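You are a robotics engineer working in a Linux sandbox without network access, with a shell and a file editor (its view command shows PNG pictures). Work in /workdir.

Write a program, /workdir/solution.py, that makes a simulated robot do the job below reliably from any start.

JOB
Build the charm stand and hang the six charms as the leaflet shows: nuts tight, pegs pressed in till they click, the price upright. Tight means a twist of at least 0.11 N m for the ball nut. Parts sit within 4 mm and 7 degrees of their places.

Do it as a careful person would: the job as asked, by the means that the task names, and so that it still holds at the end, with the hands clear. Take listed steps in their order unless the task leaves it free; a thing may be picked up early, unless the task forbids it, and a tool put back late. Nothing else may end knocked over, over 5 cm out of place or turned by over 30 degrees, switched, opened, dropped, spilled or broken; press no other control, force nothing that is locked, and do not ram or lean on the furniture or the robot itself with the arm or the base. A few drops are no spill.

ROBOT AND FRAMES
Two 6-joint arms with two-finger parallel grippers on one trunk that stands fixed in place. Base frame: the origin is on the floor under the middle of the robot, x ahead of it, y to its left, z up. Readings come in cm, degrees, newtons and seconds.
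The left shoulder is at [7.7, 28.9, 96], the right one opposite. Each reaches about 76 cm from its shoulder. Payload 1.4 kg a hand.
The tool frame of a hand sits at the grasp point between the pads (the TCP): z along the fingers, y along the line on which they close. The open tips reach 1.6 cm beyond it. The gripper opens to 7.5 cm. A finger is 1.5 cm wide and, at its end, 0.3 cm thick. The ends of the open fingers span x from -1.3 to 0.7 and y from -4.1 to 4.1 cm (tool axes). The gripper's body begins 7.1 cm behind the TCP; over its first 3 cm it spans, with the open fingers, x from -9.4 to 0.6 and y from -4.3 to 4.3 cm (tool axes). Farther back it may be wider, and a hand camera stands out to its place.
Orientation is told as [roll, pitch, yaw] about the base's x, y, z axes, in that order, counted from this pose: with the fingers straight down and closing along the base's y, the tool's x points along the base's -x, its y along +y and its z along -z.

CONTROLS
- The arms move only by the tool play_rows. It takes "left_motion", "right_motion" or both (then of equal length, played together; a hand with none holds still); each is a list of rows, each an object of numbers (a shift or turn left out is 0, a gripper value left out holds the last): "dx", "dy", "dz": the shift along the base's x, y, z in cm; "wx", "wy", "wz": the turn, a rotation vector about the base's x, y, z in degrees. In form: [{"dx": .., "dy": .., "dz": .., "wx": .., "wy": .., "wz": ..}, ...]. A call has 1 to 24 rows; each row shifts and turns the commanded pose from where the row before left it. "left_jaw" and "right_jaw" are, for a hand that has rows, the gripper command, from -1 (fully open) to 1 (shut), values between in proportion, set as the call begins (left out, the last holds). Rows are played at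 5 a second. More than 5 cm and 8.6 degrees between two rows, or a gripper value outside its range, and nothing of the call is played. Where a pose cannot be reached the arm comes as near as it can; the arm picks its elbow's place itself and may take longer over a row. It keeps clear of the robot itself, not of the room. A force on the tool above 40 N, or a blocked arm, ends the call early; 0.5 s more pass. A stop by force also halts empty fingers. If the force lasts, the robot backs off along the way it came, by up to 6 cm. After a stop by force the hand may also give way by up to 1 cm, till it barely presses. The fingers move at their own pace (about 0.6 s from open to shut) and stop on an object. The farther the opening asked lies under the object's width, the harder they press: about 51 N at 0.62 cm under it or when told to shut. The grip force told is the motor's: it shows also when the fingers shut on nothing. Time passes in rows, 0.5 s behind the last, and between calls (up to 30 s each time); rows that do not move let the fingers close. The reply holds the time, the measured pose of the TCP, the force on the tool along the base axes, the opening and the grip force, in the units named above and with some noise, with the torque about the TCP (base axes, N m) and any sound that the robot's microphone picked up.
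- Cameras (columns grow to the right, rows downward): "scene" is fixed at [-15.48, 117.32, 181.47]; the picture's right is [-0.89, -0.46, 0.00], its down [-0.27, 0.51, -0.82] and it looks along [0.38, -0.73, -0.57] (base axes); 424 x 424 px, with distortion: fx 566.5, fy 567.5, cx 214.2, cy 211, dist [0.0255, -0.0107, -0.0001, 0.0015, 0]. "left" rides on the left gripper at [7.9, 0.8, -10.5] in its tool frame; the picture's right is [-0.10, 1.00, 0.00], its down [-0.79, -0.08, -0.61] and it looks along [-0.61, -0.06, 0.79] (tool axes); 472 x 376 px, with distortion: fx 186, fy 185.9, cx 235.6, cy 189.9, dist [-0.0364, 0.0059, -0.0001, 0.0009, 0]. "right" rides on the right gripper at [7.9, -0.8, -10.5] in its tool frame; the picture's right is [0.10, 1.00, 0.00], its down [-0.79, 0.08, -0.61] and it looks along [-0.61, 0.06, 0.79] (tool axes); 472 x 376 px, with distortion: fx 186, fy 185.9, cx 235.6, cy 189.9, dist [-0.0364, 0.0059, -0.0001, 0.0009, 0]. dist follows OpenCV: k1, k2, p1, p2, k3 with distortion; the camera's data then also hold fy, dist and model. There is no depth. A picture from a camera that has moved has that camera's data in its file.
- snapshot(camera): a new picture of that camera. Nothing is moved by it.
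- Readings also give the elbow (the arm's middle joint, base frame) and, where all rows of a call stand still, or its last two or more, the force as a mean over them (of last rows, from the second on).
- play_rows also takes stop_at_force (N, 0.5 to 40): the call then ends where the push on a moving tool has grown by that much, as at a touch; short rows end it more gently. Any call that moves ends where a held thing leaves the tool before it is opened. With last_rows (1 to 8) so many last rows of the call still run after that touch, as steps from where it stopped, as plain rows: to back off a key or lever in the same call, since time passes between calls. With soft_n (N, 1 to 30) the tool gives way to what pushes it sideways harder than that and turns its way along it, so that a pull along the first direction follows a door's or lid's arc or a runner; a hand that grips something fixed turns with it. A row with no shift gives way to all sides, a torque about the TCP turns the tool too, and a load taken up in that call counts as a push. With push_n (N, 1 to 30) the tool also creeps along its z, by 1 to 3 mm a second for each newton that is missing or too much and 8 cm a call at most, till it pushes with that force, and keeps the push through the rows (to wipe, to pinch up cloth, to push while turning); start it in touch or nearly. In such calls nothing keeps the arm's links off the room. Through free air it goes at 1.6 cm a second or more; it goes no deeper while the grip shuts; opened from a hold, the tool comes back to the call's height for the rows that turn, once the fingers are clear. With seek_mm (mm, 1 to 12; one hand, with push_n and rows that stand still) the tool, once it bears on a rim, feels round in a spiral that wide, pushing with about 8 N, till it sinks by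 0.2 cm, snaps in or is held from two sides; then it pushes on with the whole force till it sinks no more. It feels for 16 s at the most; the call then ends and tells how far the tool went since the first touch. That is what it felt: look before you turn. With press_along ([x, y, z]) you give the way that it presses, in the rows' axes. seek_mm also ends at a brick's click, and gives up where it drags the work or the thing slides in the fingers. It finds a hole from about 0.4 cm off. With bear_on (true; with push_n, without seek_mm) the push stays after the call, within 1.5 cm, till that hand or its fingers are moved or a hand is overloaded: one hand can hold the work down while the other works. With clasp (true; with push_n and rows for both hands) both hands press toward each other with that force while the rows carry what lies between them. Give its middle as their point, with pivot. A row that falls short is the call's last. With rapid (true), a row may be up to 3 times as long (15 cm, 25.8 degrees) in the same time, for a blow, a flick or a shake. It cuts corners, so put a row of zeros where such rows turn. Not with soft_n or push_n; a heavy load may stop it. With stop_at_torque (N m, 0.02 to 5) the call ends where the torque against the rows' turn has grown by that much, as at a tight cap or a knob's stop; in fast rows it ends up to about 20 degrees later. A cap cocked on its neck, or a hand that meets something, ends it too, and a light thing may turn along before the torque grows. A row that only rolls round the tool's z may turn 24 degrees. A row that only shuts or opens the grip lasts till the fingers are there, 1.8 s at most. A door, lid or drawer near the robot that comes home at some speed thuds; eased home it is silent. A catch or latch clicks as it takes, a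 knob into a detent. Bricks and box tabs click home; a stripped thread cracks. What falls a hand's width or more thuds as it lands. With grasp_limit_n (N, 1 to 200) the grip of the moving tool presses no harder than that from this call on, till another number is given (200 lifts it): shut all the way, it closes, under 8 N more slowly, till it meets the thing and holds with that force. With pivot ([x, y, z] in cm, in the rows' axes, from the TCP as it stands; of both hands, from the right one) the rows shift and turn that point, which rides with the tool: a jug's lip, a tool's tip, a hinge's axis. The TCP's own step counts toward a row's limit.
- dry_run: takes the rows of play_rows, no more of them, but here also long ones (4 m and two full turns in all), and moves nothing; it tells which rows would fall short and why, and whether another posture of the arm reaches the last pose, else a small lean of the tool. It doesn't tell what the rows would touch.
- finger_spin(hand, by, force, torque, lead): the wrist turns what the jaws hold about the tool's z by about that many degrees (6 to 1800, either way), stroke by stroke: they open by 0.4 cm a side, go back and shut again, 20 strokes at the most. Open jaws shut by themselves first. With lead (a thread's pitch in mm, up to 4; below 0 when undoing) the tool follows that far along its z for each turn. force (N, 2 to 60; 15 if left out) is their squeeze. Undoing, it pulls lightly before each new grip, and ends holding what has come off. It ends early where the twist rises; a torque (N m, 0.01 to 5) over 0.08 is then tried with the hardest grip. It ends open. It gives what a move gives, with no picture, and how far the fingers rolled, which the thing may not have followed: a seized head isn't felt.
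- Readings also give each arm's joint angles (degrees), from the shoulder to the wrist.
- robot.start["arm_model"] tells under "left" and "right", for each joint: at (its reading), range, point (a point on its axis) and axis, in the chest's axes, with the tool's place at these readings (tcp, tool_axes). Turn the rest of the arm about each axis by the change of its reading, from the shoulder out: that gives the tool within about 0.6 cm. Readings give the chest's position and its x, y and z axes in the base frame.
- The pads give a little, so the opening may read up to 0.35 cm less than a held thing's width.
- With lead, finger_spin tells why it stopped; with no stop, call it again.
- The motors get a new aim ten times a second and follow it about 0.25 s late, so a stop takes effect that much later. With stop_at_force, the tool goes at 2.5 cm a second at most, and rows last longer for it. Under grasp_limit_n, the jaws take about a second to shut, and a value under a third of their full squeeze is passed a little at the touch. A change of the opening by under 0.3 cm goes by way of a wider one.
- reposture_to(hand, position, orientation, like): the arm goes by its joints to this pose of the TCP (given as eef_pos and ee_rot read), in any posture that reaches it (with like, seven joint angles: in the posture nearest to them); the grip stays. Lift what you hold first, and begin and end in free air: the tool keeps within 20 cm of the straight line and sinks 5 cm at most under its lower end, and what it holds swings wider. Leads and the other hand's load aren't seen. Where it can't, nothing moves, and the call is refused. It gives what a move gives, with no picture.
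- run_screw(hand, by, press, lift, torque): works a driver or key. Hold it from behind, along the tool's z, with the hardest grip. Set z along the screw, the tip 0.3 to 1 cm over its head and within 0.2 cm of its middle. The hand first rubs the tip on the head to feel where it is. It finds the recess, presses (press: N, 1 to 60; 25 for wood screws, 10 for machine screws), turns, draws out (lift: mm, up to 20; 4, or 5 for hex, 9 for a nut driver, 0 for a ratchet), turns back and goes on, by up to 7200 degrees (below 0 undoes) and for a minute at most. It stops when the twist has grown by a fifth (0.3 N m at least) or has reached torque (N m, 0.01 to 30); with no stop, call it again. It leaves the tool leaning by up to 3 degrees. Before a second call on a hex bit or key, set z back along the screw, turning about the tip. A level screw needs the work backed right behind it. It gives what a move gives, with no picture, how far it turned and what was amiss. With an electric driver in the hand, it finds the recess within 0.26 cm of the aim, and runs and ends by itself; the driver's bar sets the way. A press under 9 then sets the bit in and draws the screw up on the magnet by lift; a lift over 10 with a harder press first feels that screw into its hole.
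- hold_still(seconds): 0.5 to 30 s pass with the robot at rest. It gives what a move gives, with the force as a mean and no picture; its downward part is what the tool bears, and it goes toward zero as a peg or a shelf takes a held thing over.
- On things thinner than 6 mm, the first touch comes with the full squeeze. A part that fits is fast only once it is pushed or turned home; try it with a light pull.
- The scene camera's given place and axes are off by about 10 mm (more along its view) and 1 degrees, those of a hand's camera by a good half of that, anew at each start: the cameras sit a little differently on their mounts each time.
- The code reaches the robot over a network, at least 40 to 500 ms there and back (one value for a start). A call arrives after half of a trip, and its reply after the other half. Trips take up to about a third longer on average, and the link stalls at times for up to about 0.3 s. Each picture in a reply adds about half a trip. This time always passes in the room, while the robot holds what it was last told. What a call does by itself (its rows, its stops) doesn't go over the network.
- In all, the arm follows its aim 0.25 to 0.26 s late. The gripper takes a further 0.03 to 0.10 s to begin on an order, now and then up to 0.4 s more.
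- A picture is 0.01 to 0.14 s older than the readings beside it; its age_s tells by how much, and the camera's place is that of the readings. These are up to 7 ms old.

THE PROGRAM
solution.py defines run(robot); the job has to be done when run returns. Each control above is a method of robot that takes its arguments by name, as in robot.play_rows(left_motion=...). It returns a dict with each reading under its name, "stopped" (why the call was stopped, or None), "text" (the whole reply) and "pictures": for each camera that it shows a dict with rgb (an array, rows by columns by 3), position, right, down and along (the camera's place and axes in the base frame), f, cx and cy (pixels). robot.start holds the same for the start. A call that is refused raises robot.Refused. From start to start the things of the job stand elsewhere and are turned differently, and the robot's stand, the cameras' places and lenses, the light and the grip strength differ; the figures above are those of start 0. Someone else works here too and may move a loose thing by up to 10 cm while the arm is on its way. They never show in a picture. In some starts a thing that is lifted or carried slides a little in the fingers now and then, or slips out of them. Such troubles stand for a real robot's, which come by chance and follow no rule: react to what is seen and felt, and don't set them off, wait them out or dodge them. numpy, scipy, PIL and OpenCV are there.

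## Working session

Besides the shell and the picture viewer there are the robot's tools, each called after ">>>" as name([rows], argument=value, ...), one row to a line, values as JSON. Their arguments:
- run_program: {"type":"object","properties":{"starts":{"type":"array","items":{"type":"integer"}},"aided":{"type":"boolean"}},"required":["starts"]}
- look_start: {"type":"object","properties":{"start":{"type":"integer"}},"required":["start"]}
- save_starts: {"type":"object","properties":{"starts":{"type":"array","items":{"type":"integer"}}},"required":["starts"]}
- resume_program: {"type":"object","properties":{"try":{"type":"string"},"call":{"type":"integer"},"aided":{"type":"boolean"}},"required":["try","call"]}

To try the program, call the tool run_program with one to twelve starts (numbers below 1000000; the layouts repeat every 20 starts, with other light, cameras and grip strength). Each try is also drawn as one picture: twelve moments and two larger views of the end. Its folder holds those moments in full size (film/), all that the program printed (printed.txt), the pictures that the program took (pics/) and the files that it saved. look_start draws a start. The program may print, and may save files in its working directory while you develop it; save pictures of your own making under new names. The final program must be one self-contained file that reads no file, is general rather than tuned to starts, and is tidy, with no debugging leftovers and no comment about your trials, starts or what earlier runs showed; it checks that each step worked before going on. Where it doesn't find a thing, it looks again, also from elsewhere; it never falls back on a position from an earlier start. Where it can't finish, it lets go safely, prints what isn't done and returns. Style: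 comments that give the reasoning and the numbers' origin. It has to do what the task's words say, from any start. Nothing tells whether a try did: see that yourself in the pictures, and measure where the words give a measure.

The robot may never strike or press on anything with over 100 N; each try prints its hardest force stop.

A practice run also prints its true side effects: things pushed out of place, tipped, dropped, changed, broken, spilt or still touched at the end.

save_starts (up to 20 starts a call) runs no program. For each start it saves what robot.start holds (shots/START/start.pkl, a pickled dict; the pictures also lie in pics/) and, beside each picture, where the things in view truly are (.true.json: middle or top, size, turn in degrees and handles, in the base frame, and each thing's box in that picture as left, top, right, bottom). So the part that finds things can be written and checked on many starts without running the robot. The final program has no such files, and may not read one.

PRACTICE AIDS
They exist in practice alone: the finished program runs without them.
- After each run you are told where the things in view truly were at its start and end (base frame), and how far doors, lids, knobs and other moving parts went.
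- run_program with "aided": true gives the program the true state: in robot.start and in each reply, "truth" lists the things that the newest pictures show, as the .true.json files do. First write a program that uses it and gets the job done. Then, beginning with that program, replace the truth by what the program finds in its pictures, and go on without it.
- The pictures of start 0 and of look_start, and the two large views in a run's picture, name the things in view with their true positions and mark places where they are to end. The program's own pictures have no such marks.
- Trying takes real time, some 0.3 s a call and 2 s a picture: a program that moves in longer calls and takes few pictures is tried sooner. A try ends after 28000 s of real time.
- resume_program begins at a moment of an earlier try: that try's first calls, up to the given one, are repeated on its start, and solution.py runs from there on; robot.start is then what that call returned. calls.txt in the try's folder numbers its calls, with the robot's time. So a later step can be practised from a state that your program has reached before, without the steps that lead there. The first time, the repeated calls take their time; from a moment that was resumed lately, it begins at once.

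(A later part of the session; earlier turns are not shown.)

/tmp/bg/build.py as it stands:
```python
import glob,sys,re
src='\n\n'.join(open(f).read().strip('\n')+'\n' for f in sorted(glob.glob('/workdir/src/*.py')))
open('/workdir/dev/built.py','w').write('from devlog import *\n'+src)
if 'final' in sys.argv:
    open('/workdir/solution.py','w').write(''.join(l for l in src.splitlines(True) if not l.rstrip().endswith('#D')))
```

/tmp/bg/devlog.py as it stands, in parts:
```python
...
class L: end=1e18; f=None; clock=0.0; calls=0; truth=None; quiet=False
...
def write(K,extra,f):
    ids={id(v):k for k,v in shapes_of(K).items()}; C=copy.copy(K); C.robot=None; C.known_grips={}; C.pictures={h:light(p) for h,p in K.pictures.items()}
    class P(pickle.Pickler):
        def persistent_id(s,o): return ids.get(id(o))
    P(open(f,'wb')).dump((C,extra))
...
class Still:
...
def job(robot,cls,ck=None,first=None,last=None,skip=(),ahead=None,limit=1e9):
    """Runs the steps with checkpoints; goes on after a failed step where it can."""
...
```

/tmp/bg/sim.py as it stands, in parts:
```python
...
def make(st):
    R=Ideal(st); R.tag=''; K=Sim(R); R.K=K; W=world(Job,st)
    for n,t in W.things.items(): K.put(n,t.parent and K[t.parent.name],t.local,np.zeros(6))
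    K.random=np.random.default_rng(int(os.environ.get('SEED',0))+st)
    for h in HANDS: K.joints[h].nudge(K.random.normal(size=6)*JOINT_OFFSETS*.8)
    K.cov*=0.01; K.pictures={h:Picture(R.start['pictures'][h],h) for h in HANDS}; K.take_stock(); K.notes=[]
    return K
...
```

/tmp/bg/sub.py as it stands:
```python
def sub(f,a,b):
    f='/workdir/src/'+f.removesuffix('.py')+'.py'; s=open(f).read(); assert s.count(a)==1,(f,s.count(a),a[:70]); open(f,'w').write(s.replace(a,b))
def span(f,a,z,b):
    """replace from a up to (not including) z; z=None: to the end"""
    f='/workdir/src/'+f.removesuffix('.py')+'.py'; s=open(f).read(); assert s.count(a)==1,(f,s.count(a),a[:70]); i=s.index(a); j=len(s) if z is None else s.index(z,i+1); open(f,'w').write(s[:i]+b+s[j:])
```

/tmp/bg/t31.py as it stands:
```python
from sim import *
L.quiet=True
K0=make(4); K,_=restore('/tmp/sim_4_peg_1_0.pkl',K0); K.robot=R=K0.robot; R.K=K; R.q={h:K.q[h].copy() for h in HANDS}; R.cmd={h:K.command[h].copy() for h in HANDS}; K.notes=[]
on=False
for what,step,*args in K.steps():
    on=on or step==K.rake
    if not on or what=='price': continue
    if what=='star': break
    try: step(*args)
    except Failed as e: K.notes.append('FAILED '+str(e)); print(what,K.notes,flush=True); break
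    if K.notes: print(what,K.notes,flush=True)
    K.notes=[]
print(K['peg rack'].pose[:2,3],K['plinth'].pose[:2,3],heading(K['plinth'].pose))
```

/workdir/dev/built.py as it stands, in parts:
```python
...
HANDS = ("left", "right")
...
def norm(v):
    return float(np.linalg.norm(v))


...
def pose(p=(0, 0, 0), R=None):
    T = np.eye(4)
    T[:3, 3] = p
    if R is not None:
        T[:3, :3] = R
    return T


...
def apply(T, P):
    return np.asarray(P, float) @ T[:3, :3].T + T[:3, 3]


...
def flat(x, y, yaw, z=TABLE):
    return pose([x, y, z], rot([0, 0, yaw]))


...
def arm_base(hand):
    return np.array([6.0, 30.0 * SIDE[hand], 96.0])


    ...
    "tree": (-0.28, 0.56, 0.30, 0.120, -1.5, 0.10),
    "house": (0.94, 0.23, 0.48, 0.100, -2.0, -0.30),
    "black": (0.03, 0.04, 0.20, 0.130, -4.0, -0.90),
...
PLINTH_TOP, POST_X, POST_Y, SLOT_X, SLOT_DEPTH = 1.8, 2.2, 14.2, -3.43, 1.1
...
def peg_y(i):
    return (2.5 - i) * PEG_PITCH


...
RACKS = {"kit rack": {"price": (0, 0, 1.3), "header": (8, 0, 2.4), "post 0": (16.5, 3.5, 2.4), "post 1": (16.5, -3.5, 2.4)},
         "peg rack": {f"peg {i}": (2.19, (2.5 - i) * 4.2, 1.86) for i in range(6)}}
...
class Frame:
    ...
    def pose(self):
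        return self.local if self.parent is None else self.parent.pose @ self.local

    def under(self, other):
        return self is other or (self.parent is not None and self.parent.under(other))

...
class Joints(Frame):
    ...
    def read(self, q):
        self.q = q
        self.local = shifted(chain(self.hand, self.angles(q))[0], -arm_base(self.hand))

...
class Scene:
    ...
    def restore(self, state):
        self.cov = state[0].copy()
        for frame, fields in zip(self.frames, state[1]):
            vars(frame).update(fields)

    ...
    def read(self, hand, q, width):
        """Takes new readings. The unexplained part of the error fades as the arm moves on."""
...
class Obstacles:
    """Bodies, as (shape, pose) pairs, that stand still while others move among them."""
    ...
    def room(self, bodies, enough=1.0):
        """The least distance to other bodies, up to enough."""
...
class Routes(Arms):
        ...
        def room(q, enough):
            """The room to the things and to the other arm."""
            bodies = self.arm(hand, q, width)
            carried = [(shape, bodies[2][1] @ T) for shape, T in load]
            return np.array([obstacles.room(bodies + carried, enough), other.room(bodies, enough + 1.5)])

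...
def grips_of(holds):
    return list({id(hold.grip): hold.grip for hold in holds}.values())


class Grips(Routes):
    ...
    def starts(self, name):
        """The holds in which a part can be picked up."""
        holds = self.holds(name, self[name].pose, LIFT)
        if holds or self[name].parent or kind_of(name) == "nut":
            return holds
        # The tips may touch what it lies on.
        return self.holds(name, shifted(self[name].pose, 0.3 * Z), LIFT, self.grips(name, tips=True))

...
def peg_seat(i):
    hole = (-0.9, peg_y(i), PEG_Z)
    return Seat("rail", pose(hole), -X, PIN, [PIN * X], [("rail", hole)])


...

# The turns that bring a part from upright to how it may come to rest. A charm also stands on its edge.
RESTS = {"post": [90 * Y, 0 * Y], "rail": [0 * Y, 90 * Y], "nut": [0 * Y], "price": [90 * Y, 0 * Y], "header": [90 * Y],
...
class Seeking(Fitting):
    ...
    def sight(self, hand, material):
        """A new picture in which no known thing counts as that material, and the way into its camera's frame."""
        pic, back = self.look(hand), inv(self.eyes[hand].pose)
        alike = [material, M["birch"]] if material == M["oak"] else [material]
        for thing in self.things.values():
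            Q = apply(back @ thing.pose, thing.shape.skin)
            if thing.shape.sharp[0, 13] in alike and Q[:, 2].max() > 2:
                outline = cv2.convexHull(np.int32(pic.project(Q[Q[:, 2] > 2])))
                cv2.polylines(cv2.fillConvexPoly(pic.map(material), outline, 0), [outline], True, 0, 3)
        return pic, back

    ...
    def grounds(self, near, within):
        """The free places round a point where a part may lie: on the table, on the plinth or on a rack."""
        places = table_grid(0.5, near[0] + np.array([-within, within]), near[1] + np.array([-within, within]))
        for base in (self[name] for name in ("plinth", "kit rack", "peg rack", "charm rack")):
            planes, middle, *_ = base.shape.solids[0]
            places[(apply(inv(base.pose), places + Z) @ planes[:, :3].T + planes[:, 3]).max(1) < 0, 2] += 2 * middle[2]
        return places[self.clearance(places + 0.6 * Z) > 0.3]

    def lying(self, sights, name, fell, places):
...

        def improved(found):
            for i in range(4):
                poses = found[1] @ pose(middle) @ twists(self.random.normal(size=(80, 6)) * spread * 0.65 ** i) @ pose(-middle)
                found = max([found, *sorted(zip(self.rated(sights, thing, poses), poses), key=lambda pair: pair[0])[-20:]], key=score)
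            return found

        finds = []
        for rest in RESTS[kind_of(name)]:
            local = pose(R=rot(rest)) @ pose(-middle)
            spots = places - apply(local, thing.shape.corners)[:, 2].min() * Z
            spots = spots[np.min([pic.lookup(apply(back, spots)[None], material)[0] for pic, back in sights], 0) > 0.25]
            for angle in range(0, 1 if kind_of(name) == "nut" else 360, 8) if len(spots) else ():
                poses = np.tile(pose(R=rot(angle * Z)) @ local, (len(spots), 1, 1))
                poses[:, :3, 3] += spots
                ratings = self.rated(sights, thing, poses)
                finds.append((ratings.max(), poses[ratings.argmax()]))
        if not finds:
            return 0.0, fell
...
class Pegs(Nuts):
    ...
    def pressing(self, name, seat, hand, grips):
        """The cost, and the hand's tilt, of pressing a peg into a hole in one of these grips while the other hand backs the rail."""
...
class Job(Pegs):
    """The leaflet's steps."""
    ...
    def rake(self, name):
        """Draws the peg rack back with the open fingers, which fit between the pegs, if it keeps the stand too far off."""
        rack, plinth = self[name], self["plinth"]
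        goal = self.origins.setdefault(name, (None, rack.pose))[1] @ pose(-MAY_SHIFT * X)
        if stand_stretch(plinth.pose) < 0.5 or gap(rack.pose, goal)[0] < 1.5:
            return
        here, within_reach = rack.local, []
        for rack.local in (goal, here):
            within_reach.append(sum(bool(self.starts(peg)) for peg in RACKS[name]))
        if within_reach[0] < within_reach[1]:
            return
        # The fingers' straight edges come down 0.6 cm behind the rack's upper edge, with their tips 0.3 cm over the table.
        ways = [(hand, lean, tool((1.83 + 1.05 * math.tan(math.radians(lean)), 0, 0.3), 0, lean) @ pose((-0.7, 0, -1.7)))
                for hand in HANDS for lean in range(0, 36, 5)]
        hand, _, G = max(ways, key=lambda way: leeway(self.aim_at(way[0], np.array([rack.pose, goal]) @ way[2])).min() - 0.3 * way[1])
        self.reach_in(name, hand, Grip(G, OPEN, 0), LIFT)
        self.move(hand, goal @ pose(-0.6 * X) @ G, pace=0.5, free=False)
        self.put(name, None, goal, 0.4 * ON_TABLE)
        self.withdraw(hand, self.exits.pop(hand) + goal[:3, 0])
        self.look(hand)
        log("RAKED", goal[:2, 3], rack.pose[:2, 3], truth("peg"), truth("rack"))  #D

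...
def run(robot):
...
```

View /workdir/v/a.png

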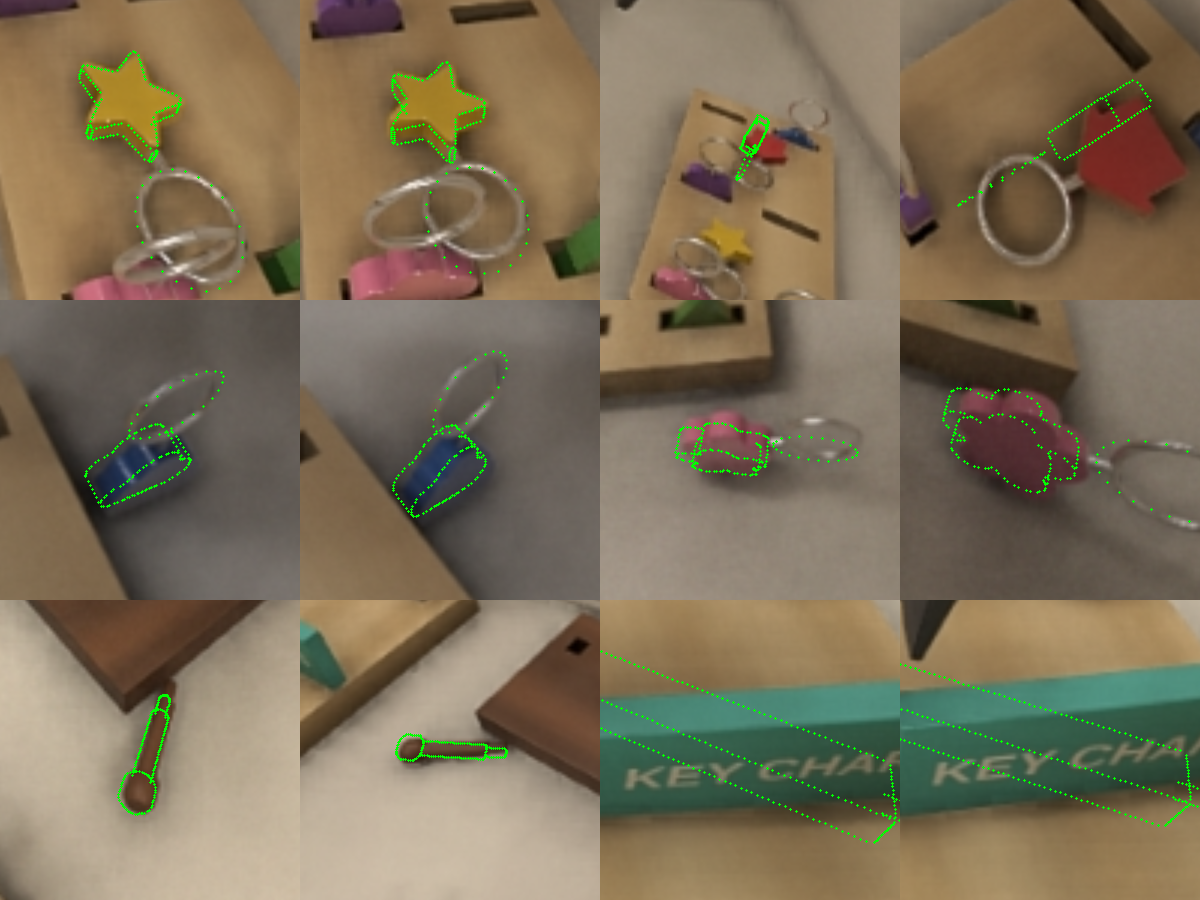

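```bash
cd /workdir; python3 - <<'E'
import sys; sys.path.insert(0,'/workdir/dev')
from sub import *
F='77_seeking'
sub('30_parts','"house": (0.94, 0.23, 0.48, 0.100, -2.0, -0.30)','"house": (0.90, 0.14, 0.42, 0.150, -2.0, -0.30)')
sub(F,"if thing.shape.sharp[0, 13] in alike and Q","if (thing.name not in GROUNDS or thing.shape.sharp[0, 13] in alike) and Q")
sub(F,'''for base in (self[name] for name in ("plinth", "kit rack", "peg rack", "charm rack")):''','''for base in (self[name] for name in GROUNDS):''')
sub(F,'''# The turns that bring a part''','''GROUNDS = ("plinth", "kit rack", "peg rack", "charm rack")  # besides the table, what a part may lie on
# The turns that bring a part''')
sub(F,'''        def improved(found):
''','''        def lowest(poses):
            return (poses[..., 2, :3] @ thing.shape.corners.T).min(-1) + poses[..., 2, 3]

        def improved(found):
''')
sub(F,'''                found = max([found,''','''                poses[:, 2, 3] += lowest(found[1]) - lowest(poses)
                found = max([found,''')
sub(F,"places - apply(local, thing.shape.corners)[:, 2].min() * Z","places - lowest(local) * Z")
E
python3 dev/build.py; cp dev/built.py /tmp/bg/; cd /tmp/bg; sed -i 's/if within_reach\[0\] < within_reach\[1\]:/print(within_reach)\n        if 0:/' built.py; (NOBUILD=1 timeout 100 python3 t31.py > /tmp/t31.txt 2>&1 &) ; cd /workdir;  NOBUILD=1 python3 dev/t32.py 2>&1 | cut -c1-250; sleep 25; cat /tmp/t31.txt
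```

```text
33 star one 0.74 [ 41.71 -37.68  76.6 ] 1.1 s | two 0.79 [ 44.65 -38.62  76.7 ] z [-0.92  0.35  0.19] x [-0.17  0.09 -0.98] 1.8 s agree 44 0.8 starts 8 [([43.4, -37.7, 76.9], -110.0, 81)]
33 house one 0.67 [ 50.95 -42.11  76.56] 0.9 s | two 0.66 [ 53.47 -43.8   76.62] z [-0.86  0.51  0.06] x [ 0.01  0.13 -0.99] 1.4 s agree 42 0.98 starts 0 [([52.8, -42.7, 76.4], -122.0, 90)]
[array([ 0.95, -0.01, -1.1 ], dtype=float32), array([ 0.89,  0.02, -1.06], dtype=float32), array([ 0.9 ,  0.02, -1.28], dtype=float32)]
26 cloud one 0.83 [ 59.08 -40.39  78.12] 1.0 s | two 0.74 [ 59.01 -39.93  75.17] z [-0.06 -0.06  1.  ] x [0.91 0.4  0.08] 1.4 s agree 21 0.67 starts 24 [([59.1, -39.3, 76.8], -62.0, 0)]
28 flower one 0.62 [ 38.12 -36.22  77.06] 0.9 s | two 0.58 [ 38.66 -33.52  75.58] z [-0.09 -0.91  0.41] x [ 0.99 -0.06  0.09] 1.4 s agree 57 0.68 starts 24 [([39.1, -34.8, 76.0], -90.0, 72)]
33 peg 1 one 0.76 [50.65  4.78 74.56] 0.3 s | two 0.8 [51.31  3.64 74.33] z [0.3  0.05 0.95] x [ 0.44 -0.89 -0.09] 0.5 s agree 26 0.92 starts 10 [([31.2, -0.7, 75.2], -93.0, 90), ([39.3, 0.6, 75.8], -76.0, 90)]
28 post 0 one 0.34 [56.63 35.53 74.93] 0.4 s | two 0.66 [53.96 28.82 74.92] z [-0.29 -0.96  0.  ] x [ 0.01 -0.01 -1.  ] 0.7 s agree 21 0.48 starts 0 [([47.6, 34.8, 74.9], -80.0, 90), ([60.5, 25.2, 83.5], -79.0, 0)]
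[4, 5]
None ['plinth [ 41. -36.] -61 (2.5) -> [ 40. -34.] -67 (-1.0)']
peg 1 ['hole 6 peg 1 tilt 0.8 plan 9.1', 'l3.0', 'e37 ELBOW']
peg 2 ['hole 5 peg 0 tilt 0.8 plan 11.3', 'FAILED no way to hold it']
[ 28.84 -23.17] [ 40.47 -34.04] -67.09589264621478
```

```bash
cd /workdir; cat >> dev/build.py <<'E'
if 'dev' in sys.argv:
    head="import sys,types\n__name__='built'\nsys.modules['built']=types.ModuleType('built')\ndef _get(k):\n    if k not in globals(): raise AttributeError(k)\n    return globals()[k]\nsys.modules['built'].__getattr__=_get\n"
    open('/workdir/solution.py','w').write(head+open('/workdir/dev/devlog.py').read()+'\n'+src+"\n@guarded\ndef run(robot): job(robot,Job,limit=6300)\n")
E
python3 dev/build.py dev; python3 - <<'E'
import importlib.util,sys
sp=importlib.util.spec_from_file_location('solution','/workdir/solution.py'); m=importlib.util.module_from_spec(sp); sp.loader.exec_module(m)
K=m.Job(m.Still()); m.write(K,1,'/tmp/x.pkl'); print(m.restore('/tmp/x.pkl',m.Job(m.Still()))[1], m.Job.__module__)
E
cp dev/built.py /tmp/bg/; cat > /tmp/bg/t33.py <<'E'
from sim import *
L.quiet=True
K0=make(4); K,_=restore('/tmp/sim_4_peg_1_0.pkl',K0); K.robot=K0.robot
rack=K['peg rack']; r0=rack.local
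for rake in (0,4.1):
    rack.local=r0@pose(-rake*X)
    S={n:K.starts(n) for n in RACKS['peg rack']}
    G={h:grips_of([x for s in S.values() for x in s if x.hand==h]) for h in HANDS}
    print('rake',rake,{n[-1]:[round(min([x.cost for x in s if x.hand==h],default=99),1) for h in HANDS] for n,s in S.items()},flush=True)
    others=Obstacles(K.fixed[4:]+[(t.shape,t.pose) for t in K.things.values() if not t.under(K['plinth'])])
    for hd in (-67,-60,-53,-46,-39,-32):
        best=None
        for x in np.arange(34,48,.7):
            for y in np.arange(-40,-26,.7):
                T=flat(x,y,hd); d=norm((apply(T,(POST_X,peg_y(5),0))-arm_base('left'))[:2])
                if (best is None or d<best[0]) and others.room([(K['plinth'].shape,T)],2)>1.1: best=d,T
        if not best: print(hd,'no room'); continue
        K['plinth'].local=best[1]
        print(hd,best[1][:2,3],round(best[0],1),[[round(float(K.pressing('peg 0',peg_seat(i),h,G[h])[0]),1) for i in (0,2,4,5)] for h in HANDS],flush=True)
E
cd /tmp/bg; (NOBUILD=1 nohup nice -n 19 sh -c 'python3 t33.py > /tmp/t33.txt 2>&1; V=1 LAST=rail python3 sim.py 4 > /tmp/sim4v.txt 2>&1' >/dev/null 2>&1 &)
```

```text
1 built
```

>>> run_program(starts=[122,126,128,130,137,139,131,125], aided=true)

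```text
start 122: the program ran to its end; ended at 2721 s after 1240 calls; force stops 0; side effects: none; picture: runs/045_start122/film.png
truly, at the start (base frame, cm): stand plinth middle [59.2, -4.7, 74.9], turned -90.0 degrees; stand post middle [66.0, 27.4, 83.5], turned -90.0 degrees; stand post middle [66.0, 20.4, 83.5], turned -90.0 degrees; peg rail middle [37.0, -8.1, 75.2], turned -89.0 degrees; star charm middle [56.8, -34.4, 77.8], turned -90.0 degrees; flower charm middle [47.8, -28.8, 77.9], turned -90.0 degrees; cloud charm middle [65.8, -34.4, 77.5], turned -90.0 degrees; butterfly charm middle [56.8, -28.8, 77.8], turned -90.0 degrees; tree charm middle [47.8, -34.4, 77.8], turned -90.0 degrees; house charm middle [65.8, -28.8, 77.8], turned -90.0 degrees; header sign middle [57.5, 24.0, 77.9], turned -90.0 degrees; price board middle [49.5, 24.0, 77.7], turned -90.0 degrees; ball nut middle [39.2, 21.5, 75.2], turned -31.0 degrees; ball nut middle [39.4, 12.0, 75.2], turned -87.0 degrees; charm peg middle [48.5, 6.8, 75.8], turned -92.0 degrees; charm peg middle [48.3, 2.7, 75.8], turned -92.0 degrees
truly, at the end (base frame, cm): stand plinth middle [58.0, -3.4, 74.9], turned -88.0 degrees; stand post middle [59.6, 10.9, 82.9], turned -89.0 degrees; stand post middle [60.8, -17.5, 82.9], turned 91.0 degrees; peg rail middle [60.2, -3.4, 89.5], turned -88.0 degrees; star charm middle [57.0, 7.9, 87.0], turned -91.0 degrees; flower charm middle [57.4, 3.4, 87.0], turned -86.0 degrees; cloud charm middle [57.6, -1.1, 87.4], turned -87.0 degrees; butterfly charm middle [57.8, -5.8, 87.1], turned -90.0 degrees; tree charm middle [57.8, -10.4, 87.1], turned -84.0 degrees; house charm middle [57.9, -15.0, 87.0], turned -84.0 degrees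; header sign middle [60.3, -3.4, 92.2], turned -88.0 degrees; price board middle [54.6, -3.5, 77.1], turned -88.0 degrees; ball nut middle [59.6, 10.9, 91.8], turned -42.0 degrees; ball nut middle [60.8, -17.5, 91.8], turned -138.0 degrees; charm peg middle [57.2, 3.4, 89.4], turned -84.0 degrees; charm peg middle [57.8, -10.4, 89.5], turned -88.0 degrees

start 126: the program ran to its end; ended at 2354 s after 1341 calls; force stops 0; side effects: none; picture: runs/045_start126/film.png
truly, at the start (base frame, cm): stand plinth middle [56.2, -5.6, 74.9], turned -88.0 degrees; stand post middle [59.6, 22.6, 83.5], turned -111.0 degrees; stand post middle [57.0, 16.1, 83.5], turned -111.0 degrees; peg rail middle [29.0, -12.1, 75.2], turned -91.0 degrees; flower charm middle [40.2, -37.2, 77.9], turned -61.0 degrees; cloud charm middle [58.7, -33.5, 77.5], turned -61.0 degrees; butterfly charm middle [48.1, -32.9, 77.8], turned -61.0 degrees; tree charm middle [42.8, -42.1, 77.8], turned -61.0 degrees; house charm middle [56.0, -28.6, 77.8], turned -61.0 degrees; header sign middle [50.4, 22.4, 77.9], turned -111.0 degrees; price board middle [42.9, 25.4, 77.7], turned -111.0 degrees; ball nut middle [35.2, 30.9, 75.2], turned -146.0 degrees; ball nut middle [46.0, 7.5, 75.2], turned -130.0 degrees; charm peg middle [39.6, 4.3, 75.8], turned -95.0 degrees; charm peg middle [39.3, 0.2, 75.8], turned -95.0 degrees; charm peg middle [38.9, -4.0, 75.8], turned -95.0 degrees
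truly, at the end (base frame, cm): stand plinth middle [56.0, -3.5, 74.9], turned -91.0 degrees; stand post middle [58.4, 10.7, 82.9], turned -93.0 degrees; stand post middle [58.0, -17.7, 82.9], turned 87.0 degrees; peg rail middle [58.2, -3.6, 89.5], turned -91.0 degrees; star charm middle [55.5, 8.0, 87.0], turned -91.0 degrees; flower charm middle [55.5, 3.4, 87.0], turned -90.0 degrees; cloud charm middle [55.5, -1.2, 87.4], turned -89.0 degrees; butterfly charm middle [55.6, -5.8, 87.0], turned -91.0 degrees; tree charm middle [55.3, -10.4, 87.0], turned -92.0 degrees; house charm middle [55.3, -15.1, 87.1], turned -87.0 degrees; header sign middle [58.3, -3.5, 92.2], turned -91.0 degrees; price board middle [52.6, -3.4, 77.1], turned -91.0 degrees; ball nut middle [58.4, 10.7, 91.8], turned 61.0 degrees; ball nut middle [58.0, -17.7, 91.8], turned -180.0 degrees; charm peg middle [55.4, -15.0, 89.5], turned -91.0 degrees; charm peg middle [55.4, -10.4, 89.4], turned -92.0 degrees

start 128: the program ran to its end; ended at 2100 s after 1204 calls; force stops 0; side effects: none; picture: runs/045_start128/film.png
truly, at the start (base frame, cm): stand plinth middle [56.8, -0.8, 74.9], turned -101.0 degrees; stand post middle [59.1, 32.0, 83.5], turned -79.0 degrees; stand post middle [60.5, 25.2, 83.5], turned -79.0 degrees; peg rail middle [34.1, -2.6, 75.2], turned -82.0 degrees; star charm middle [52.5, -29.7, 77.8], turned -79.0 degrees; flower charm middle [42.6, -26.0, 77.9], turned -79.0 degrees; cloud charm middle [61.3, -28.0, 77.5], turned -79.0 degrees; butterfly charm middle [51.4, -24.2, 77.8], turned -79.0 degrees; tree charm middle [43.7, -31.5, 77.8], turned -79.0 degrees; house charm middle [60.3, -22.5, 77.8], turned -79.0 degrees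; header sign middle [51.4, 26.9, 77.9], turned -79.0 degrees; price board middle [43.6, 25.4, 77.7], turned -79.0 degrees; ball nut middle [31.4, 21.6, 75.2], turned -143.0 degrees; ball nut middle [36.7, 18.1, 75.2], turned -161.0 degrees; charm peg middle [43.2, 12.1, 75.8], turned -92.0 degrees; charm peg middle [43.0, 8.0, 75.8], turned -92.0 degrees
truly, at the end (base frame, cm): stand plinth middle [54.3, -0.3, 74.9], turned -91.0 degrees; stand post middle [56.8, 13.8, 82.9], turned -93.0 degrees; stand post middle [56.2, -14.5, 82.9], turned -93.0 degrees; peg rail middle [56.6, -0.4, 89.5], turned -91.0 degrees; star charm middle [54.0, 11.1, 87.0], turned -92.0 degrees; flower charm middle [54.1, 6.5, 87.0], turned -91.0 degrees; cloud charm middle [54.3, 2.0, 87.4], turned -89.0 degrees; butterfly charm middle [53.9, -2.6, 87.0], turned -91.0 degrees; tree charm middle [53.8, -7.3, 87.1], turned -88.0 degrees; house charm middle [53.6, -11.8, 87.1], turned -91.0 degrees; header sign middle [56.6, -0.4, 92.2], turned -91.0 degrees; price board middle [50.9, -0.2, 77.1], turned -91.0 degrees; ball nut middle [56.8, 13.8, 91.8], turned -124.0 degrees; ball nut middle [56.2, -14.5, 91.8], turned 163.0 degrees; charm peg middle [53.8, -2.6, 89.4], turned -90.0 degrees; charm peg middle [53.9, 2.0, 89.5], turned -91.0 degrees

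start 130: the program ran to its end; ended at 2603 s after 1518 calls; force stops 0; side effects: none; picture: runs/045_start130/film.png
truly, at the start (base frame, cm): stand plinth middle [60.3, -16.1, 74.9], turned -99.0 degrees; stand post middle [62.6, 13.9, 83.5], turned -86.0 degrees; stand post middle [63.0, 6.9, 83.5], turned -86.0 degrees; peg rail middle [33.4, -5.8, 75.2], turned -94.0 degrees; star charm middle [50.9, -43.0, 77.8], turned -92.0 degrees; flower charm middle [42.0, -37.2, 77.9], turned -92.0 degrees; cloud charm middle [59.9, -43.2, 77.5], turned -92.0 degrees; butterfly charm middle [51.0, -37.4, 77.8], turned -92.0 degrees; tree charm middle [41.9, -42.8, 77.8], turned -92.0 degrees; house charm middle [60.0, -37.6, 77.8], turned -92.0 degrees; header sign middle [54.3, 9.8, 77.9], turned -86.0 degrees; price board middle [46.3, 9.3, 77.7], turned -86.0 degrees; ball nut middle [58.3, 20.2, 75.2], turned -85.0 degrees; ball nut middle [45.6, 20.5, 75.2], turned -31.0 degrees; charm peg middle [44.4, -6.7, 75.8], turned -88.0 degrees; charm peg middle [44.5, -10.8, 75.8], turned -88.0 degrees
truly, at the end (base frame, cm): stand plinth middle [55.0, -12.4, 74.9], turned -115.0 degrees; stand post middle [63.0, -0.5, 82.9], turned -116.0 degrees; stand post middle [51.0, -26.2, 82.9], turned -116.0 degrees; peg rail middle [57.0, -13.4, 89.5], turned -115.0 degrees; star charm middle [59.4, -1.8, 87.0], turned -114.0 degrees; flower charm middle [57.5, -6.0, 79.0], turned -115.0 degrees; cloud charm middle [55.8, -10.3, 87.4], turned -110.0 degrees; butterfly charm middle [53.7, -14.4, 87.1], turned -115.0 degrees; tree charm middle [51.6, -18.5, 87.1], turned -114.0 degrees; house charm middle [49.5, -22.6, 87.0], turned -112.0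 degrees; header sign middle [57.0, -13.4, 92.2], turned -115.0 degrees; price board middle [51.8, -11.0, 77.1], turned -115.0 degrees; ball nut middle [51.0, -26.2, 91.8], turned -153.0 degrees; ball nut middle [63.0, -0.5, 91.8], turned -100.0 degrees; charm peg middle [55.5, -10.2, 89.5], turned -115.0 degrees; charm peg middle [51.6, -18.5, 89.5], turned -117.0 degrees

start 137: the program ran to its end; ended at 2450 s after 1182 calls; force stops 0; side effects: none; picture: runs/045_start137/film.png
truly, at the start (base frame, cm): stand plinth middle [53.9, -9.0, 74.9], turned -81.0 degrees; stand post middle [63.4, 23.8, 83.5], turned -89.0 degrees; stand post middle [63.5, 16.8, 83.5], turned -89.0 degrees; peg rail middle [31.7, -13.2, 75.2], turned -96.0 degrees; star charm middle [43.2, -40.6, 77.8], turned -90.0 degrees; flower charm middle [34.2, -35.0, 77.9], turned -90.0 degrees; cloud charm middle [52.2, -40.7, 77.5], turned -90.0 degrees; butterfly charm middle [43.2, -35.1, 77.8], turned -90.0 degrees; tree charm middle [34.2, -40.6, 77.8], turned -90.0 degrees; house charm middle [52.2, -35.1, 77.8], turned -90.0 degrees; header sign middle [55.0, 20.1, 77.9], turned -89.0 degrees; price board middle [47.0, 20.0, 77.7], turned -89.0 degrees; ball nut middle [31.1, 6.6, 75.2], turned -65.0 degrees; ball nut middle [31.3, 16.3, 75.2], turned 52.0 degrees; charm peg middle [41.9, -1.2, 75.8], turned -95.0 degrees; charm peg middle [41.5, -5.3, 75.8], turned -95.0 degrees
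truly, at the end (base frame, cm): stand plinth middle [53.3, -8.8, 74.9], turned -85.0 degrees; stand post middle [54.3, 5.5, 82.9], turned -87.0 degrees; stand post middle [56.6, -22.8, 82.9], turned 93.0 degrees; peg rail middle [55.5, -8.7, 89.5], turned -85.0 degrees; star charm middle [40.1, -40.2, 76.4], turned -91.0 degrees; flower charm middle [52.2, -2.1, 87.0], turned -86.0 degrees; cloud charm middle [52.5, -6.6, 87.4], turned -85.0 degrees; butterfly charm middle [52.9, -11.2, 87.1], turned -81.0 degrees; tree charm middle [53.4, -15.7, 87.1], turned -84.0 degrees; house charm middle [53.8, -20.4, 87.1], turned -84.0 degrees; header sign middle [55.6, -8.8, 92.2], turned -85.0 degrees; price board middle [49.9, -9.1, 77.1], turned -85.0 degrees; ball nut middle [56.6, -22.8, 91.8], turned 101.0 degrees; ball nut middle [54.3, 5.5, 91.8], turned -46.0 degrees; charm peg middle [53.4, -15.8, 89.5], turned -86.0 degrees; charm peg middle [53.0, -11.2, 89.5], turned -85.0 degrees

start 139: the program ran to its end; ended at 2833 s after 1295 calls; force stops 0; side effects: none; picture: runs/045_start139/film.png
truly, at the start (base frame, cm): stand plinth middle [61.4, 1.2, 74.9], turned -92.0 degrees; stand post middle [62.6, 33.2, 83.5], turned -77.0 degrees; stand post middle [64.2, 26.4, 83.5], turned -77.0 degrees; peg rail middle [32.9, 10.3, 75.2], turned -93.0 degrees; star charm middle [58.0, -32.0, 77.8], turned -92.0 degrees; flower charm middle [49.2, -26.1, 77.9], turned -92.0 degrees; cloud charm middle [67.0, -32.3, 77.5], turned -92.0 degrees; butterfly charm middle [58.2, -26.4, 77.8], turned -92.0 degrees; tree charm middle [49.0, -31.7, 77.8], turned -92.0 degrees; house charm middle [67.2, -26.7, 77.8], turned -92.0 degrees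; header sign middle [55.1, 27.8, 77.9], turned -77.0 degrees; price board middle [47.4, 25.9, 77.7], turned -77.0 degrees; ball nut middle [39.5, 20.3, 75.2], turned -71.0 degrees; ball nut middle [37.7, 31.6, 75.2], turned 52.0 degrees; charm peg middle [41.2, 14.6, 75.8], turned -77.0 degrees; charm peg middle [42.1, 10.6, 75.8], turned -77.0 degrees
truly, at the end (base frame, cm): stand plinth middle [56.7, -0.4, 74.9], turned -78.0 degrees; stand post middle [56.0, 13.9, 82.9], turned -79.0 degrees; stand post middle [61.7, -13.9, 82.9], turned 100.0 degrees; peg rail middle [58.9, 0.0, 89.5], turned -78.0 degrees; star charm middle [53.8, 10.7, 87.0], turned -78.0 degrees; flower charm middle [55.2, 6.2, 87.1], turned -78.0 degrees; cloud charm middle [55.9, 1.7, 87.4], turned -77.0 degrees; butterfly charm middle [56.9, -2.8, 87.0], turned -80.0 degrees; tree charm middle [57.6, -7.3, 87.0], turned -75.0 degrees; house charm middle [58.4, -11.9, 87.0], turned -74.0 degrees; header sign middle [58.9, 0.0, 92.2], turned -78.0 degrees; price board middle [53.3, -1.1, 77.1], turned -78.0 degrees; ball nut middle [61.7, -13.9, 91.8], turned -142.0 degrees; ball nut middle [56.0, 13.9, 91.8], turned 18.0 degrees; charm peg middle [54.8, 6.2, 89.5], turned -77.0 degrees; charm peg middle [57.6, -7.3, 89.5], turned -78.0 degrees

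start 131: the program ran to its end; ended at 2595 s after 1231 calls; force stops 0; side effects: none; picture: runs/045_start131/film.png
truly, at the start (base frame, cm): stand plinth middle [62.8, -3.5, 74.9], turned -85.0 degrees; stand post middle [75.2, 29.7, 83.5], turned -91.0 degrees; stand post middle [75.1, 22.7, 83.5], turned -91.0 degrees; peg rail middle [38.1, -12.5, 75.2], turned -88.0 degrees; star charm middle [57.8, -32.3, 77.8], turned -97.0 degrees; cloud charm middle [66.7, -33.4, 77.5], turned -97.0 degrees; butterfly charm middle [58.5, -26.8, 77.8], turned -97.0 degrees; tree charm middle [48.9, -31.2, 77.8], turned -97.0 degrees; house charm middle [67.4, -27.8, 77.8], turned -97.0 degrees; header sign middle [66.7, 26.3, 77.9], turned -91.0 degrees; price board middle [58.7, 26.5, 77.7], turned -91.0 degrees; ball nut middle [45.3, 25.1, 75.2], turned -63.0 degrees; ball nut middle [36.7, 14.9, 75.2], turned 125.0 degrees; charm peg middle [51.8, 14.1, 75.8], turned -101.0 degrees; charm peg middle [51.0, 10.1, 75.8], turned -101.0 degrees; charm peg middle [50.2, 6.0, 75.8], turned -101.0 degrees
truly, at the end (base frame, cm): stand plinth middle [59.1, -5.7, 74.9], turned -88.0 degrees; stand post middle [60.8, 8.6, 82.9], turned -89.0 degrees; stand post middle [61.9, -19.8, 82.9], turned 91.0 degrees; peg rail middle [61.4, -5.6, 89.5], turned -88.0 degrees; star charm middle [58.1, 5.7, 87.0], turned -87.0 degrees; flower charm middle [58.3, 1.1, 87.0], turned -88.0 degrees; cloud charm middle [58.6, -3.4, 87.4], turned -85.0 degrees; butterfly charm middle [58.4, -8.0, 87.1], turned -88.0 degrees; tree charm middle [58.6, -12.7, 87.1], turned -83.0 degrees; header sign middle [61.4, -5.7, 92.2], turned -88.0 degrees; price board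 middle [55.7, -5.8, 77.1], turned -88.0 degrees; ball nut middle [60.8, 8.6, 91.8], turned -49.0 degrees; ball nut middle [61.9, -19.8, 91.8], turned 92.0 degrees; charm peg middle [58.2, 5.8, 89.4], turned -89.0 degrees; charm peg middle [58.8, -8.0, 89.5], turned -88.0 degrees; charm peg middle [58.9, -12.6, 89.5], turned -88.0 degrees

start 125: the program ran to its end; ended at 2614 s after 1518 calls; force stops 0; side effects: none; picture: runs/045_start125/film.png
truly, at the start (base frame, cm): stand plinth middle [56.9, -11.1, 74.9], turned 98.0 degrees; stand post middle [61.2, 19.3, 83.5], turned -85.0 degrees; stand post middle [61.9, 12.3, 83.5], turned -85.0 degrees; peg rail middle [36.2, -15.5, 75.2], turned -93.0 degrees; star charm middle [55.7, -41.4, 77.8], turned -96.0 degrees; flower charm middle [47.3, -34.9, 77.9], turned -96.0 degrees; cloud charm middle [64.6, -42.3, 77.5], turned -96.0 degrees; butterfly charm middle [56.3, -35.8, 77.8], turned -96.0 degrees; tree charm middle [46.7, -40.5, 77.8], turned -96.0 degrees; house charm middle [65.2, -36.8, 77.8], turned -96.0 degrees; header sign middle [53.1, 15.0, 77.9], turned -85.0 degrees; price board middle [45.1, 14.2, 77.7], turned -85.0 degrees; ball nut middle [39.0, 23.3, 75.2], turned 83.0 degrees; ball nut middle [67.2, 29.1, 75.2], turned -115.0 degrees; charm peg middle [42.7, 3.4, 75.8], turned -84.0 degrees; charm peg middle [43.1, -0.6, 75.8], turned -84.0 degrees
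truly, at the end (base frame, cm): stand plinth middle [55.4, -9.2, 74.9], turned -93.0 degrees; stand post middle [58.3, 4.9, 82.9], turned -93.0 degrees; stand post middle [56.9, -23.5, 82.9], turned -93.0 degrees; peg rail middle [57.6, -9.3, 89.5], turned -93.0 degrees; star charm middle [55.4, 2.4, 87.0], turned -91.0 degrees; flower charm middle [55.2, -2.3, 87.0], turned -93.0 degrees; cloud charm middle [55.3, -6.9, 87.4], turned -95.0 degrees; butterfly charm middle [54.7, -11.4, 87.0], turned -94.0 degrees; tree charm middle [54.3, -15.9, 87.1], turned -91.0 degrees; house charm middle [54.2, -20.7, 87.0], turned -91.0 degrees; header sign middle [57.7, -9.3, 92.2], turned -93.0 degrees; price board middle [52.0, -9.0, 77.1], turned -93.0 degrees; ball nut middle [56.9, -23.5, 91.8], turned 47.0 degrees; ball nut middle [58.3, 4.9, 91.8], turned -159.0 degrees; charm peg middle [54.8, -11.4, 89.4], turned -95.0 degrees; charm peg middle [55.5, 2.3, 89.5], turned -93.0 degrees
```

```bash
cd /workdir; cat /tmp/t33.txt; cp -r src /tmp/src_045; for s in 122 126 128 130 137 139 131 125; do echo "== $s"; grep -E "FAILED|GAVE|CRASH|LATE|ASTRAY|LEAN|TURN|wall|pinch|REFUSED|LYING|SHOWS" runs/045_start$s/log.txt | cut -c1-210 | head -22; done
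```

```text
rake 0 {'0': [np.float64(2.6), np.float64(2.4)], '1': [np.float64(2.7), np.float64(2.6)], '2': [np.float64(3.0), np.float64(2.7)], '3': [np.float64(3.3), np.float64(2.9)], '4': [np.float64(6.5), np.float64(3.5)], '5': [99, 99]}
-67 [ 43.1 -36.5] 78.0 [[99.0, 99.0, 99.0, 99.0], [99.0, 99.0, 99.0, 99.0]]
-60 [ 41.  -35.8] 78.0 [[99.0, 99.0, 99.0, 99.0], [99.0, 99.0, 99.0, 99.0]]
-53 [ 41.  -34.4] 78.0 [[99.0, 6.1, 5.8, 7.6], [99.0, 99.0, 99.0, 99.0]]
-46 [ 40.3 -33. ] 77.6 [[5.1, 4.2, 4.5, 6.2], [99.0, 99.0, 99.0, 99.0]]
-39 [ 39.6 -32.3] 77.9 [[4.5, 4.5, 3.9, 7.9], [99.0, 99.0, 99.0, 99.0]]
-32 [ 40.3 -33. ] 79.8 [[4.2, 4.2, 3.8, 8.4], [99.0, 99.0, 99.0, 99.0]]
rake 4.1 {'0': [np.float64(2.6), np.float64(2.4)], '1': [np.float64(2.7), np.float64(2.6)], '2': [np.float64(3.3), np.float64(2.9)], '3': [np.float64(4.9), np.float64(3.4)], '4': [99, 99], '5': [99, 99]}
-67 [ 40.3 -33.7] 74.4 [[99.0, 8.2, 9.1, 8.8], [99.0, 99.0, 99.0, 99.0]]
-60 [ 38.2 -33. ] 74.4 [[99.0, 5.9, 6.6, 8.1], [99.0, 99.0, 99.0, 99.0]]
-53 [ 38.2 -31.6] 74.4 [[5.6, 5.3, 5.8, 8.0], [99.0, 99.0, 99.0, 99.0]]
-46 [ 37.5 -30.2] 74.0 [[4.8, 4.8, 5.2, 8.3], [99.0, 99.0, 99.0, 10.1]]
-39 [ 36.1 -29.5] 74.0 [[4.5, 4.5, 5.9, 7.8], [99.0, 99.0, 99.0, 9.0]]
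-32 [ 36.8 -30.9] 76.6 [[4.2, 4.2, 5.0, 9.1], [99.0, 99.0, 99.0, 99.0]]
== 122
[728|1700] FAILED press_peg (2,) out of reach press_peg>enter>poke>travel
[1236|2712] LEAN 0.09 [(60.3, -3.4, 92.2, -88.0, 0)] [(60.2, -3.4, 89.5, -88.0, 90)] [(58.0, -3.4, 74.9, -88.0, 0)]
[1239|2718] ASTRAY []
== 126
[101|147] FAILED bridge ('rail',) no free way bridge>fetch>hand_over>reach_in>travel>route
[168|257] FAILED bridge ('rail',) it sticks bridge>sink
[1336|2344] LEAN 0.06 [(58.3, -3.5, 92.2, -91.0, 0)] [(58.2, -3.6, 89.5, -91.0, 90)] [(56.0, -3.5, 74.9, -91.0, 0)]
[1340|2354] ASTRAY []
== 128
[1199|2090] LEAN 0.08 [(56.6, -0.4, 92.2, -91.0, 0)] [(56.6, -0.4, 89.5, -91.0, 90)] [(54.3, -0.3, 74.9, -91.0, 0)]
[1203|2099] ASTRAY []
== 130
[153|215] FAILED start_nut ('nut 0',) no free way start_nut>fetch>pick>reach_in>travel>park>route
[589|1234] FAILED tighten ('nut 1',) it doesn't get tight tighten
[1194|2060] FAILED hang ('flower',) it hasn't stayed hang>let_go
[1206|2081]   SHOWS flower rail 53 0.0
[1208|2087]   SHOWS flower charm rack 22 0.0
[1210|2092]   LYING flower 1 0.54 0.98 [57.71 -6.85 80.74] [10.34 -7.73 -1.13] [(57.5, -6.0, 79.0, -115.0, 0)]
[1214|2099]   LYING flower 2 0.29 0.6 [58.17 -6.37 80.73] [  3.12   2.75 -22.49] [(57.5, -6.0, 79.0, -115.0, 0)]
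[1216|2103]   LYING flower 1 0.63 0.71 [54.79 -5.72 79.38] [ 46.2  -40.91 -87.22] [(57.5, -6.0, 79.0, -115.0, 0)]
[1221|2116]   LYING flower 2 0.5 0.8 [57.95 -6.63 80.71] [  8.61   8.28 -38.43] [(57.5, -6.0, 79.0, -115.0, 0)]
[1223|2122]   SHOWS flower None 33 0.33
[1225|2124]   SHOWS flower None 25 0.12
[1227|2128]   LYING flower 1 0.67 0.69 [55.21 -7.2  79.98] [ 37.47 -24.28 -47.57] [(57.5, -6.0, 79.0, -115.0, 0)]
[1231|2136]   LYING flower 2 0.47 0.83 [57.87 -6.5  80.72] [  3.53   6.06 -31.19] [(57.5, -6.0, 79.0, -115.0, 0)]
[1233|2141]   SHOWS flower None 38 0.34
[1235|2143]   SHOWS flower None 35 0.63
[1237|2147]   LYING flower 1 0.68 0.92 [57.87 -6.46 80.72] [-2.31  0.71 21.81] [(57.5, -6.0, 79.0, -115.0, 0)]
[1242|2162]   LYING flower 2 0.46 0.85 [57.88 -6.49 80.73] [  4.72   5.01 -37.32] [(57.5, -6.0, 79.0, -115.0, 0)]
[1244|2167]   SHOWS flower None 35 0.37
[1247|2174]   SHOWS flower None 32 0.31
[1249|2178]   LYING flower 1 0.62 0.7 [55.13 -4.81 79.35] [ 39.64 -50.68 -99.66] [(57.5, -6.0, 79.0, -115.0, 0)]
[1253|2188]   LYING flower 2 0.54 0.78 [58.84 -7.38 80.41] [  3.08  24.75 -14.43] [(57.5, -6.0, 79.0, -115.0, 0)]
[1255|2194]   SHOWS flower None 36 0.17
== 137
[938|2015] FAILED hang ('star',) it has slipped out hang>fetch>pick
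[941|2019] GAVE UP star Failed('stopped in row 1 (right hand): the held thing left the tool; the commanded pose is now the measured one')
[1117|2310] GAVE UP draw KeyError('star')
[1178|2442] LEAN 0.12 [(55.6, -8.8, 92.2, -85.0, 0)] [(55.5, -8.7, 89.5, -85.0, 90)] [(53.3, -8.8, 74.9, -85.0, 0)]
[1181|2448] ASTRAY []
== 139
[208|384] FAILED bridge ('rail',) it sticks bridge>sink
[1290|2818] LEAN -0.02 [(58.9, 0.0, 92.2, -78.0, 0)] [(58.9, 0.0, 89.5, -78.0, 90)] [(56.7, -0.4, 74.9, -78.0, 0)]
[1294|2830] ASTRAY []
== 131
[728|1689] FAILED press_peg (3,) out of reach press_peg>enter>poke>travel
[1227|2587] LEAN 0.12 [(61.4, -5.7, 92.2, -88.0, 0)] [(61.4, -5.6, 89.5, -88.0, 90)] [(59.1, -5.7, 74.9, -88.0, 0)]
[1230|2593] ASTRAY []
== 125
[13|19]   TURN 14 8 0 right 90 -5 [ 55.12 -11.5 ]
[24|35]   pinch 0 [-0.07  0.04  0.35]
[31|47]   wall 1.34 [0.35 0.1  0.26] [(56.0, -11.2, 74.9, 97.0, 0)]
[43|68] TURNED [ 54.91 -11.59] 7.95 1.0 [(55.1, -11.4, 74.9, -82.0, 0)]
[1513|2604] LEAN 0.07 [(57.7, -9.3, 92.2, -93.0, 0)] [(57.6, -9.3, 89.5, -93.0, 90)] [(55.4, -9.2, 74.9, -93.0, 0)]
[1517|2613] ASTRAY []
```

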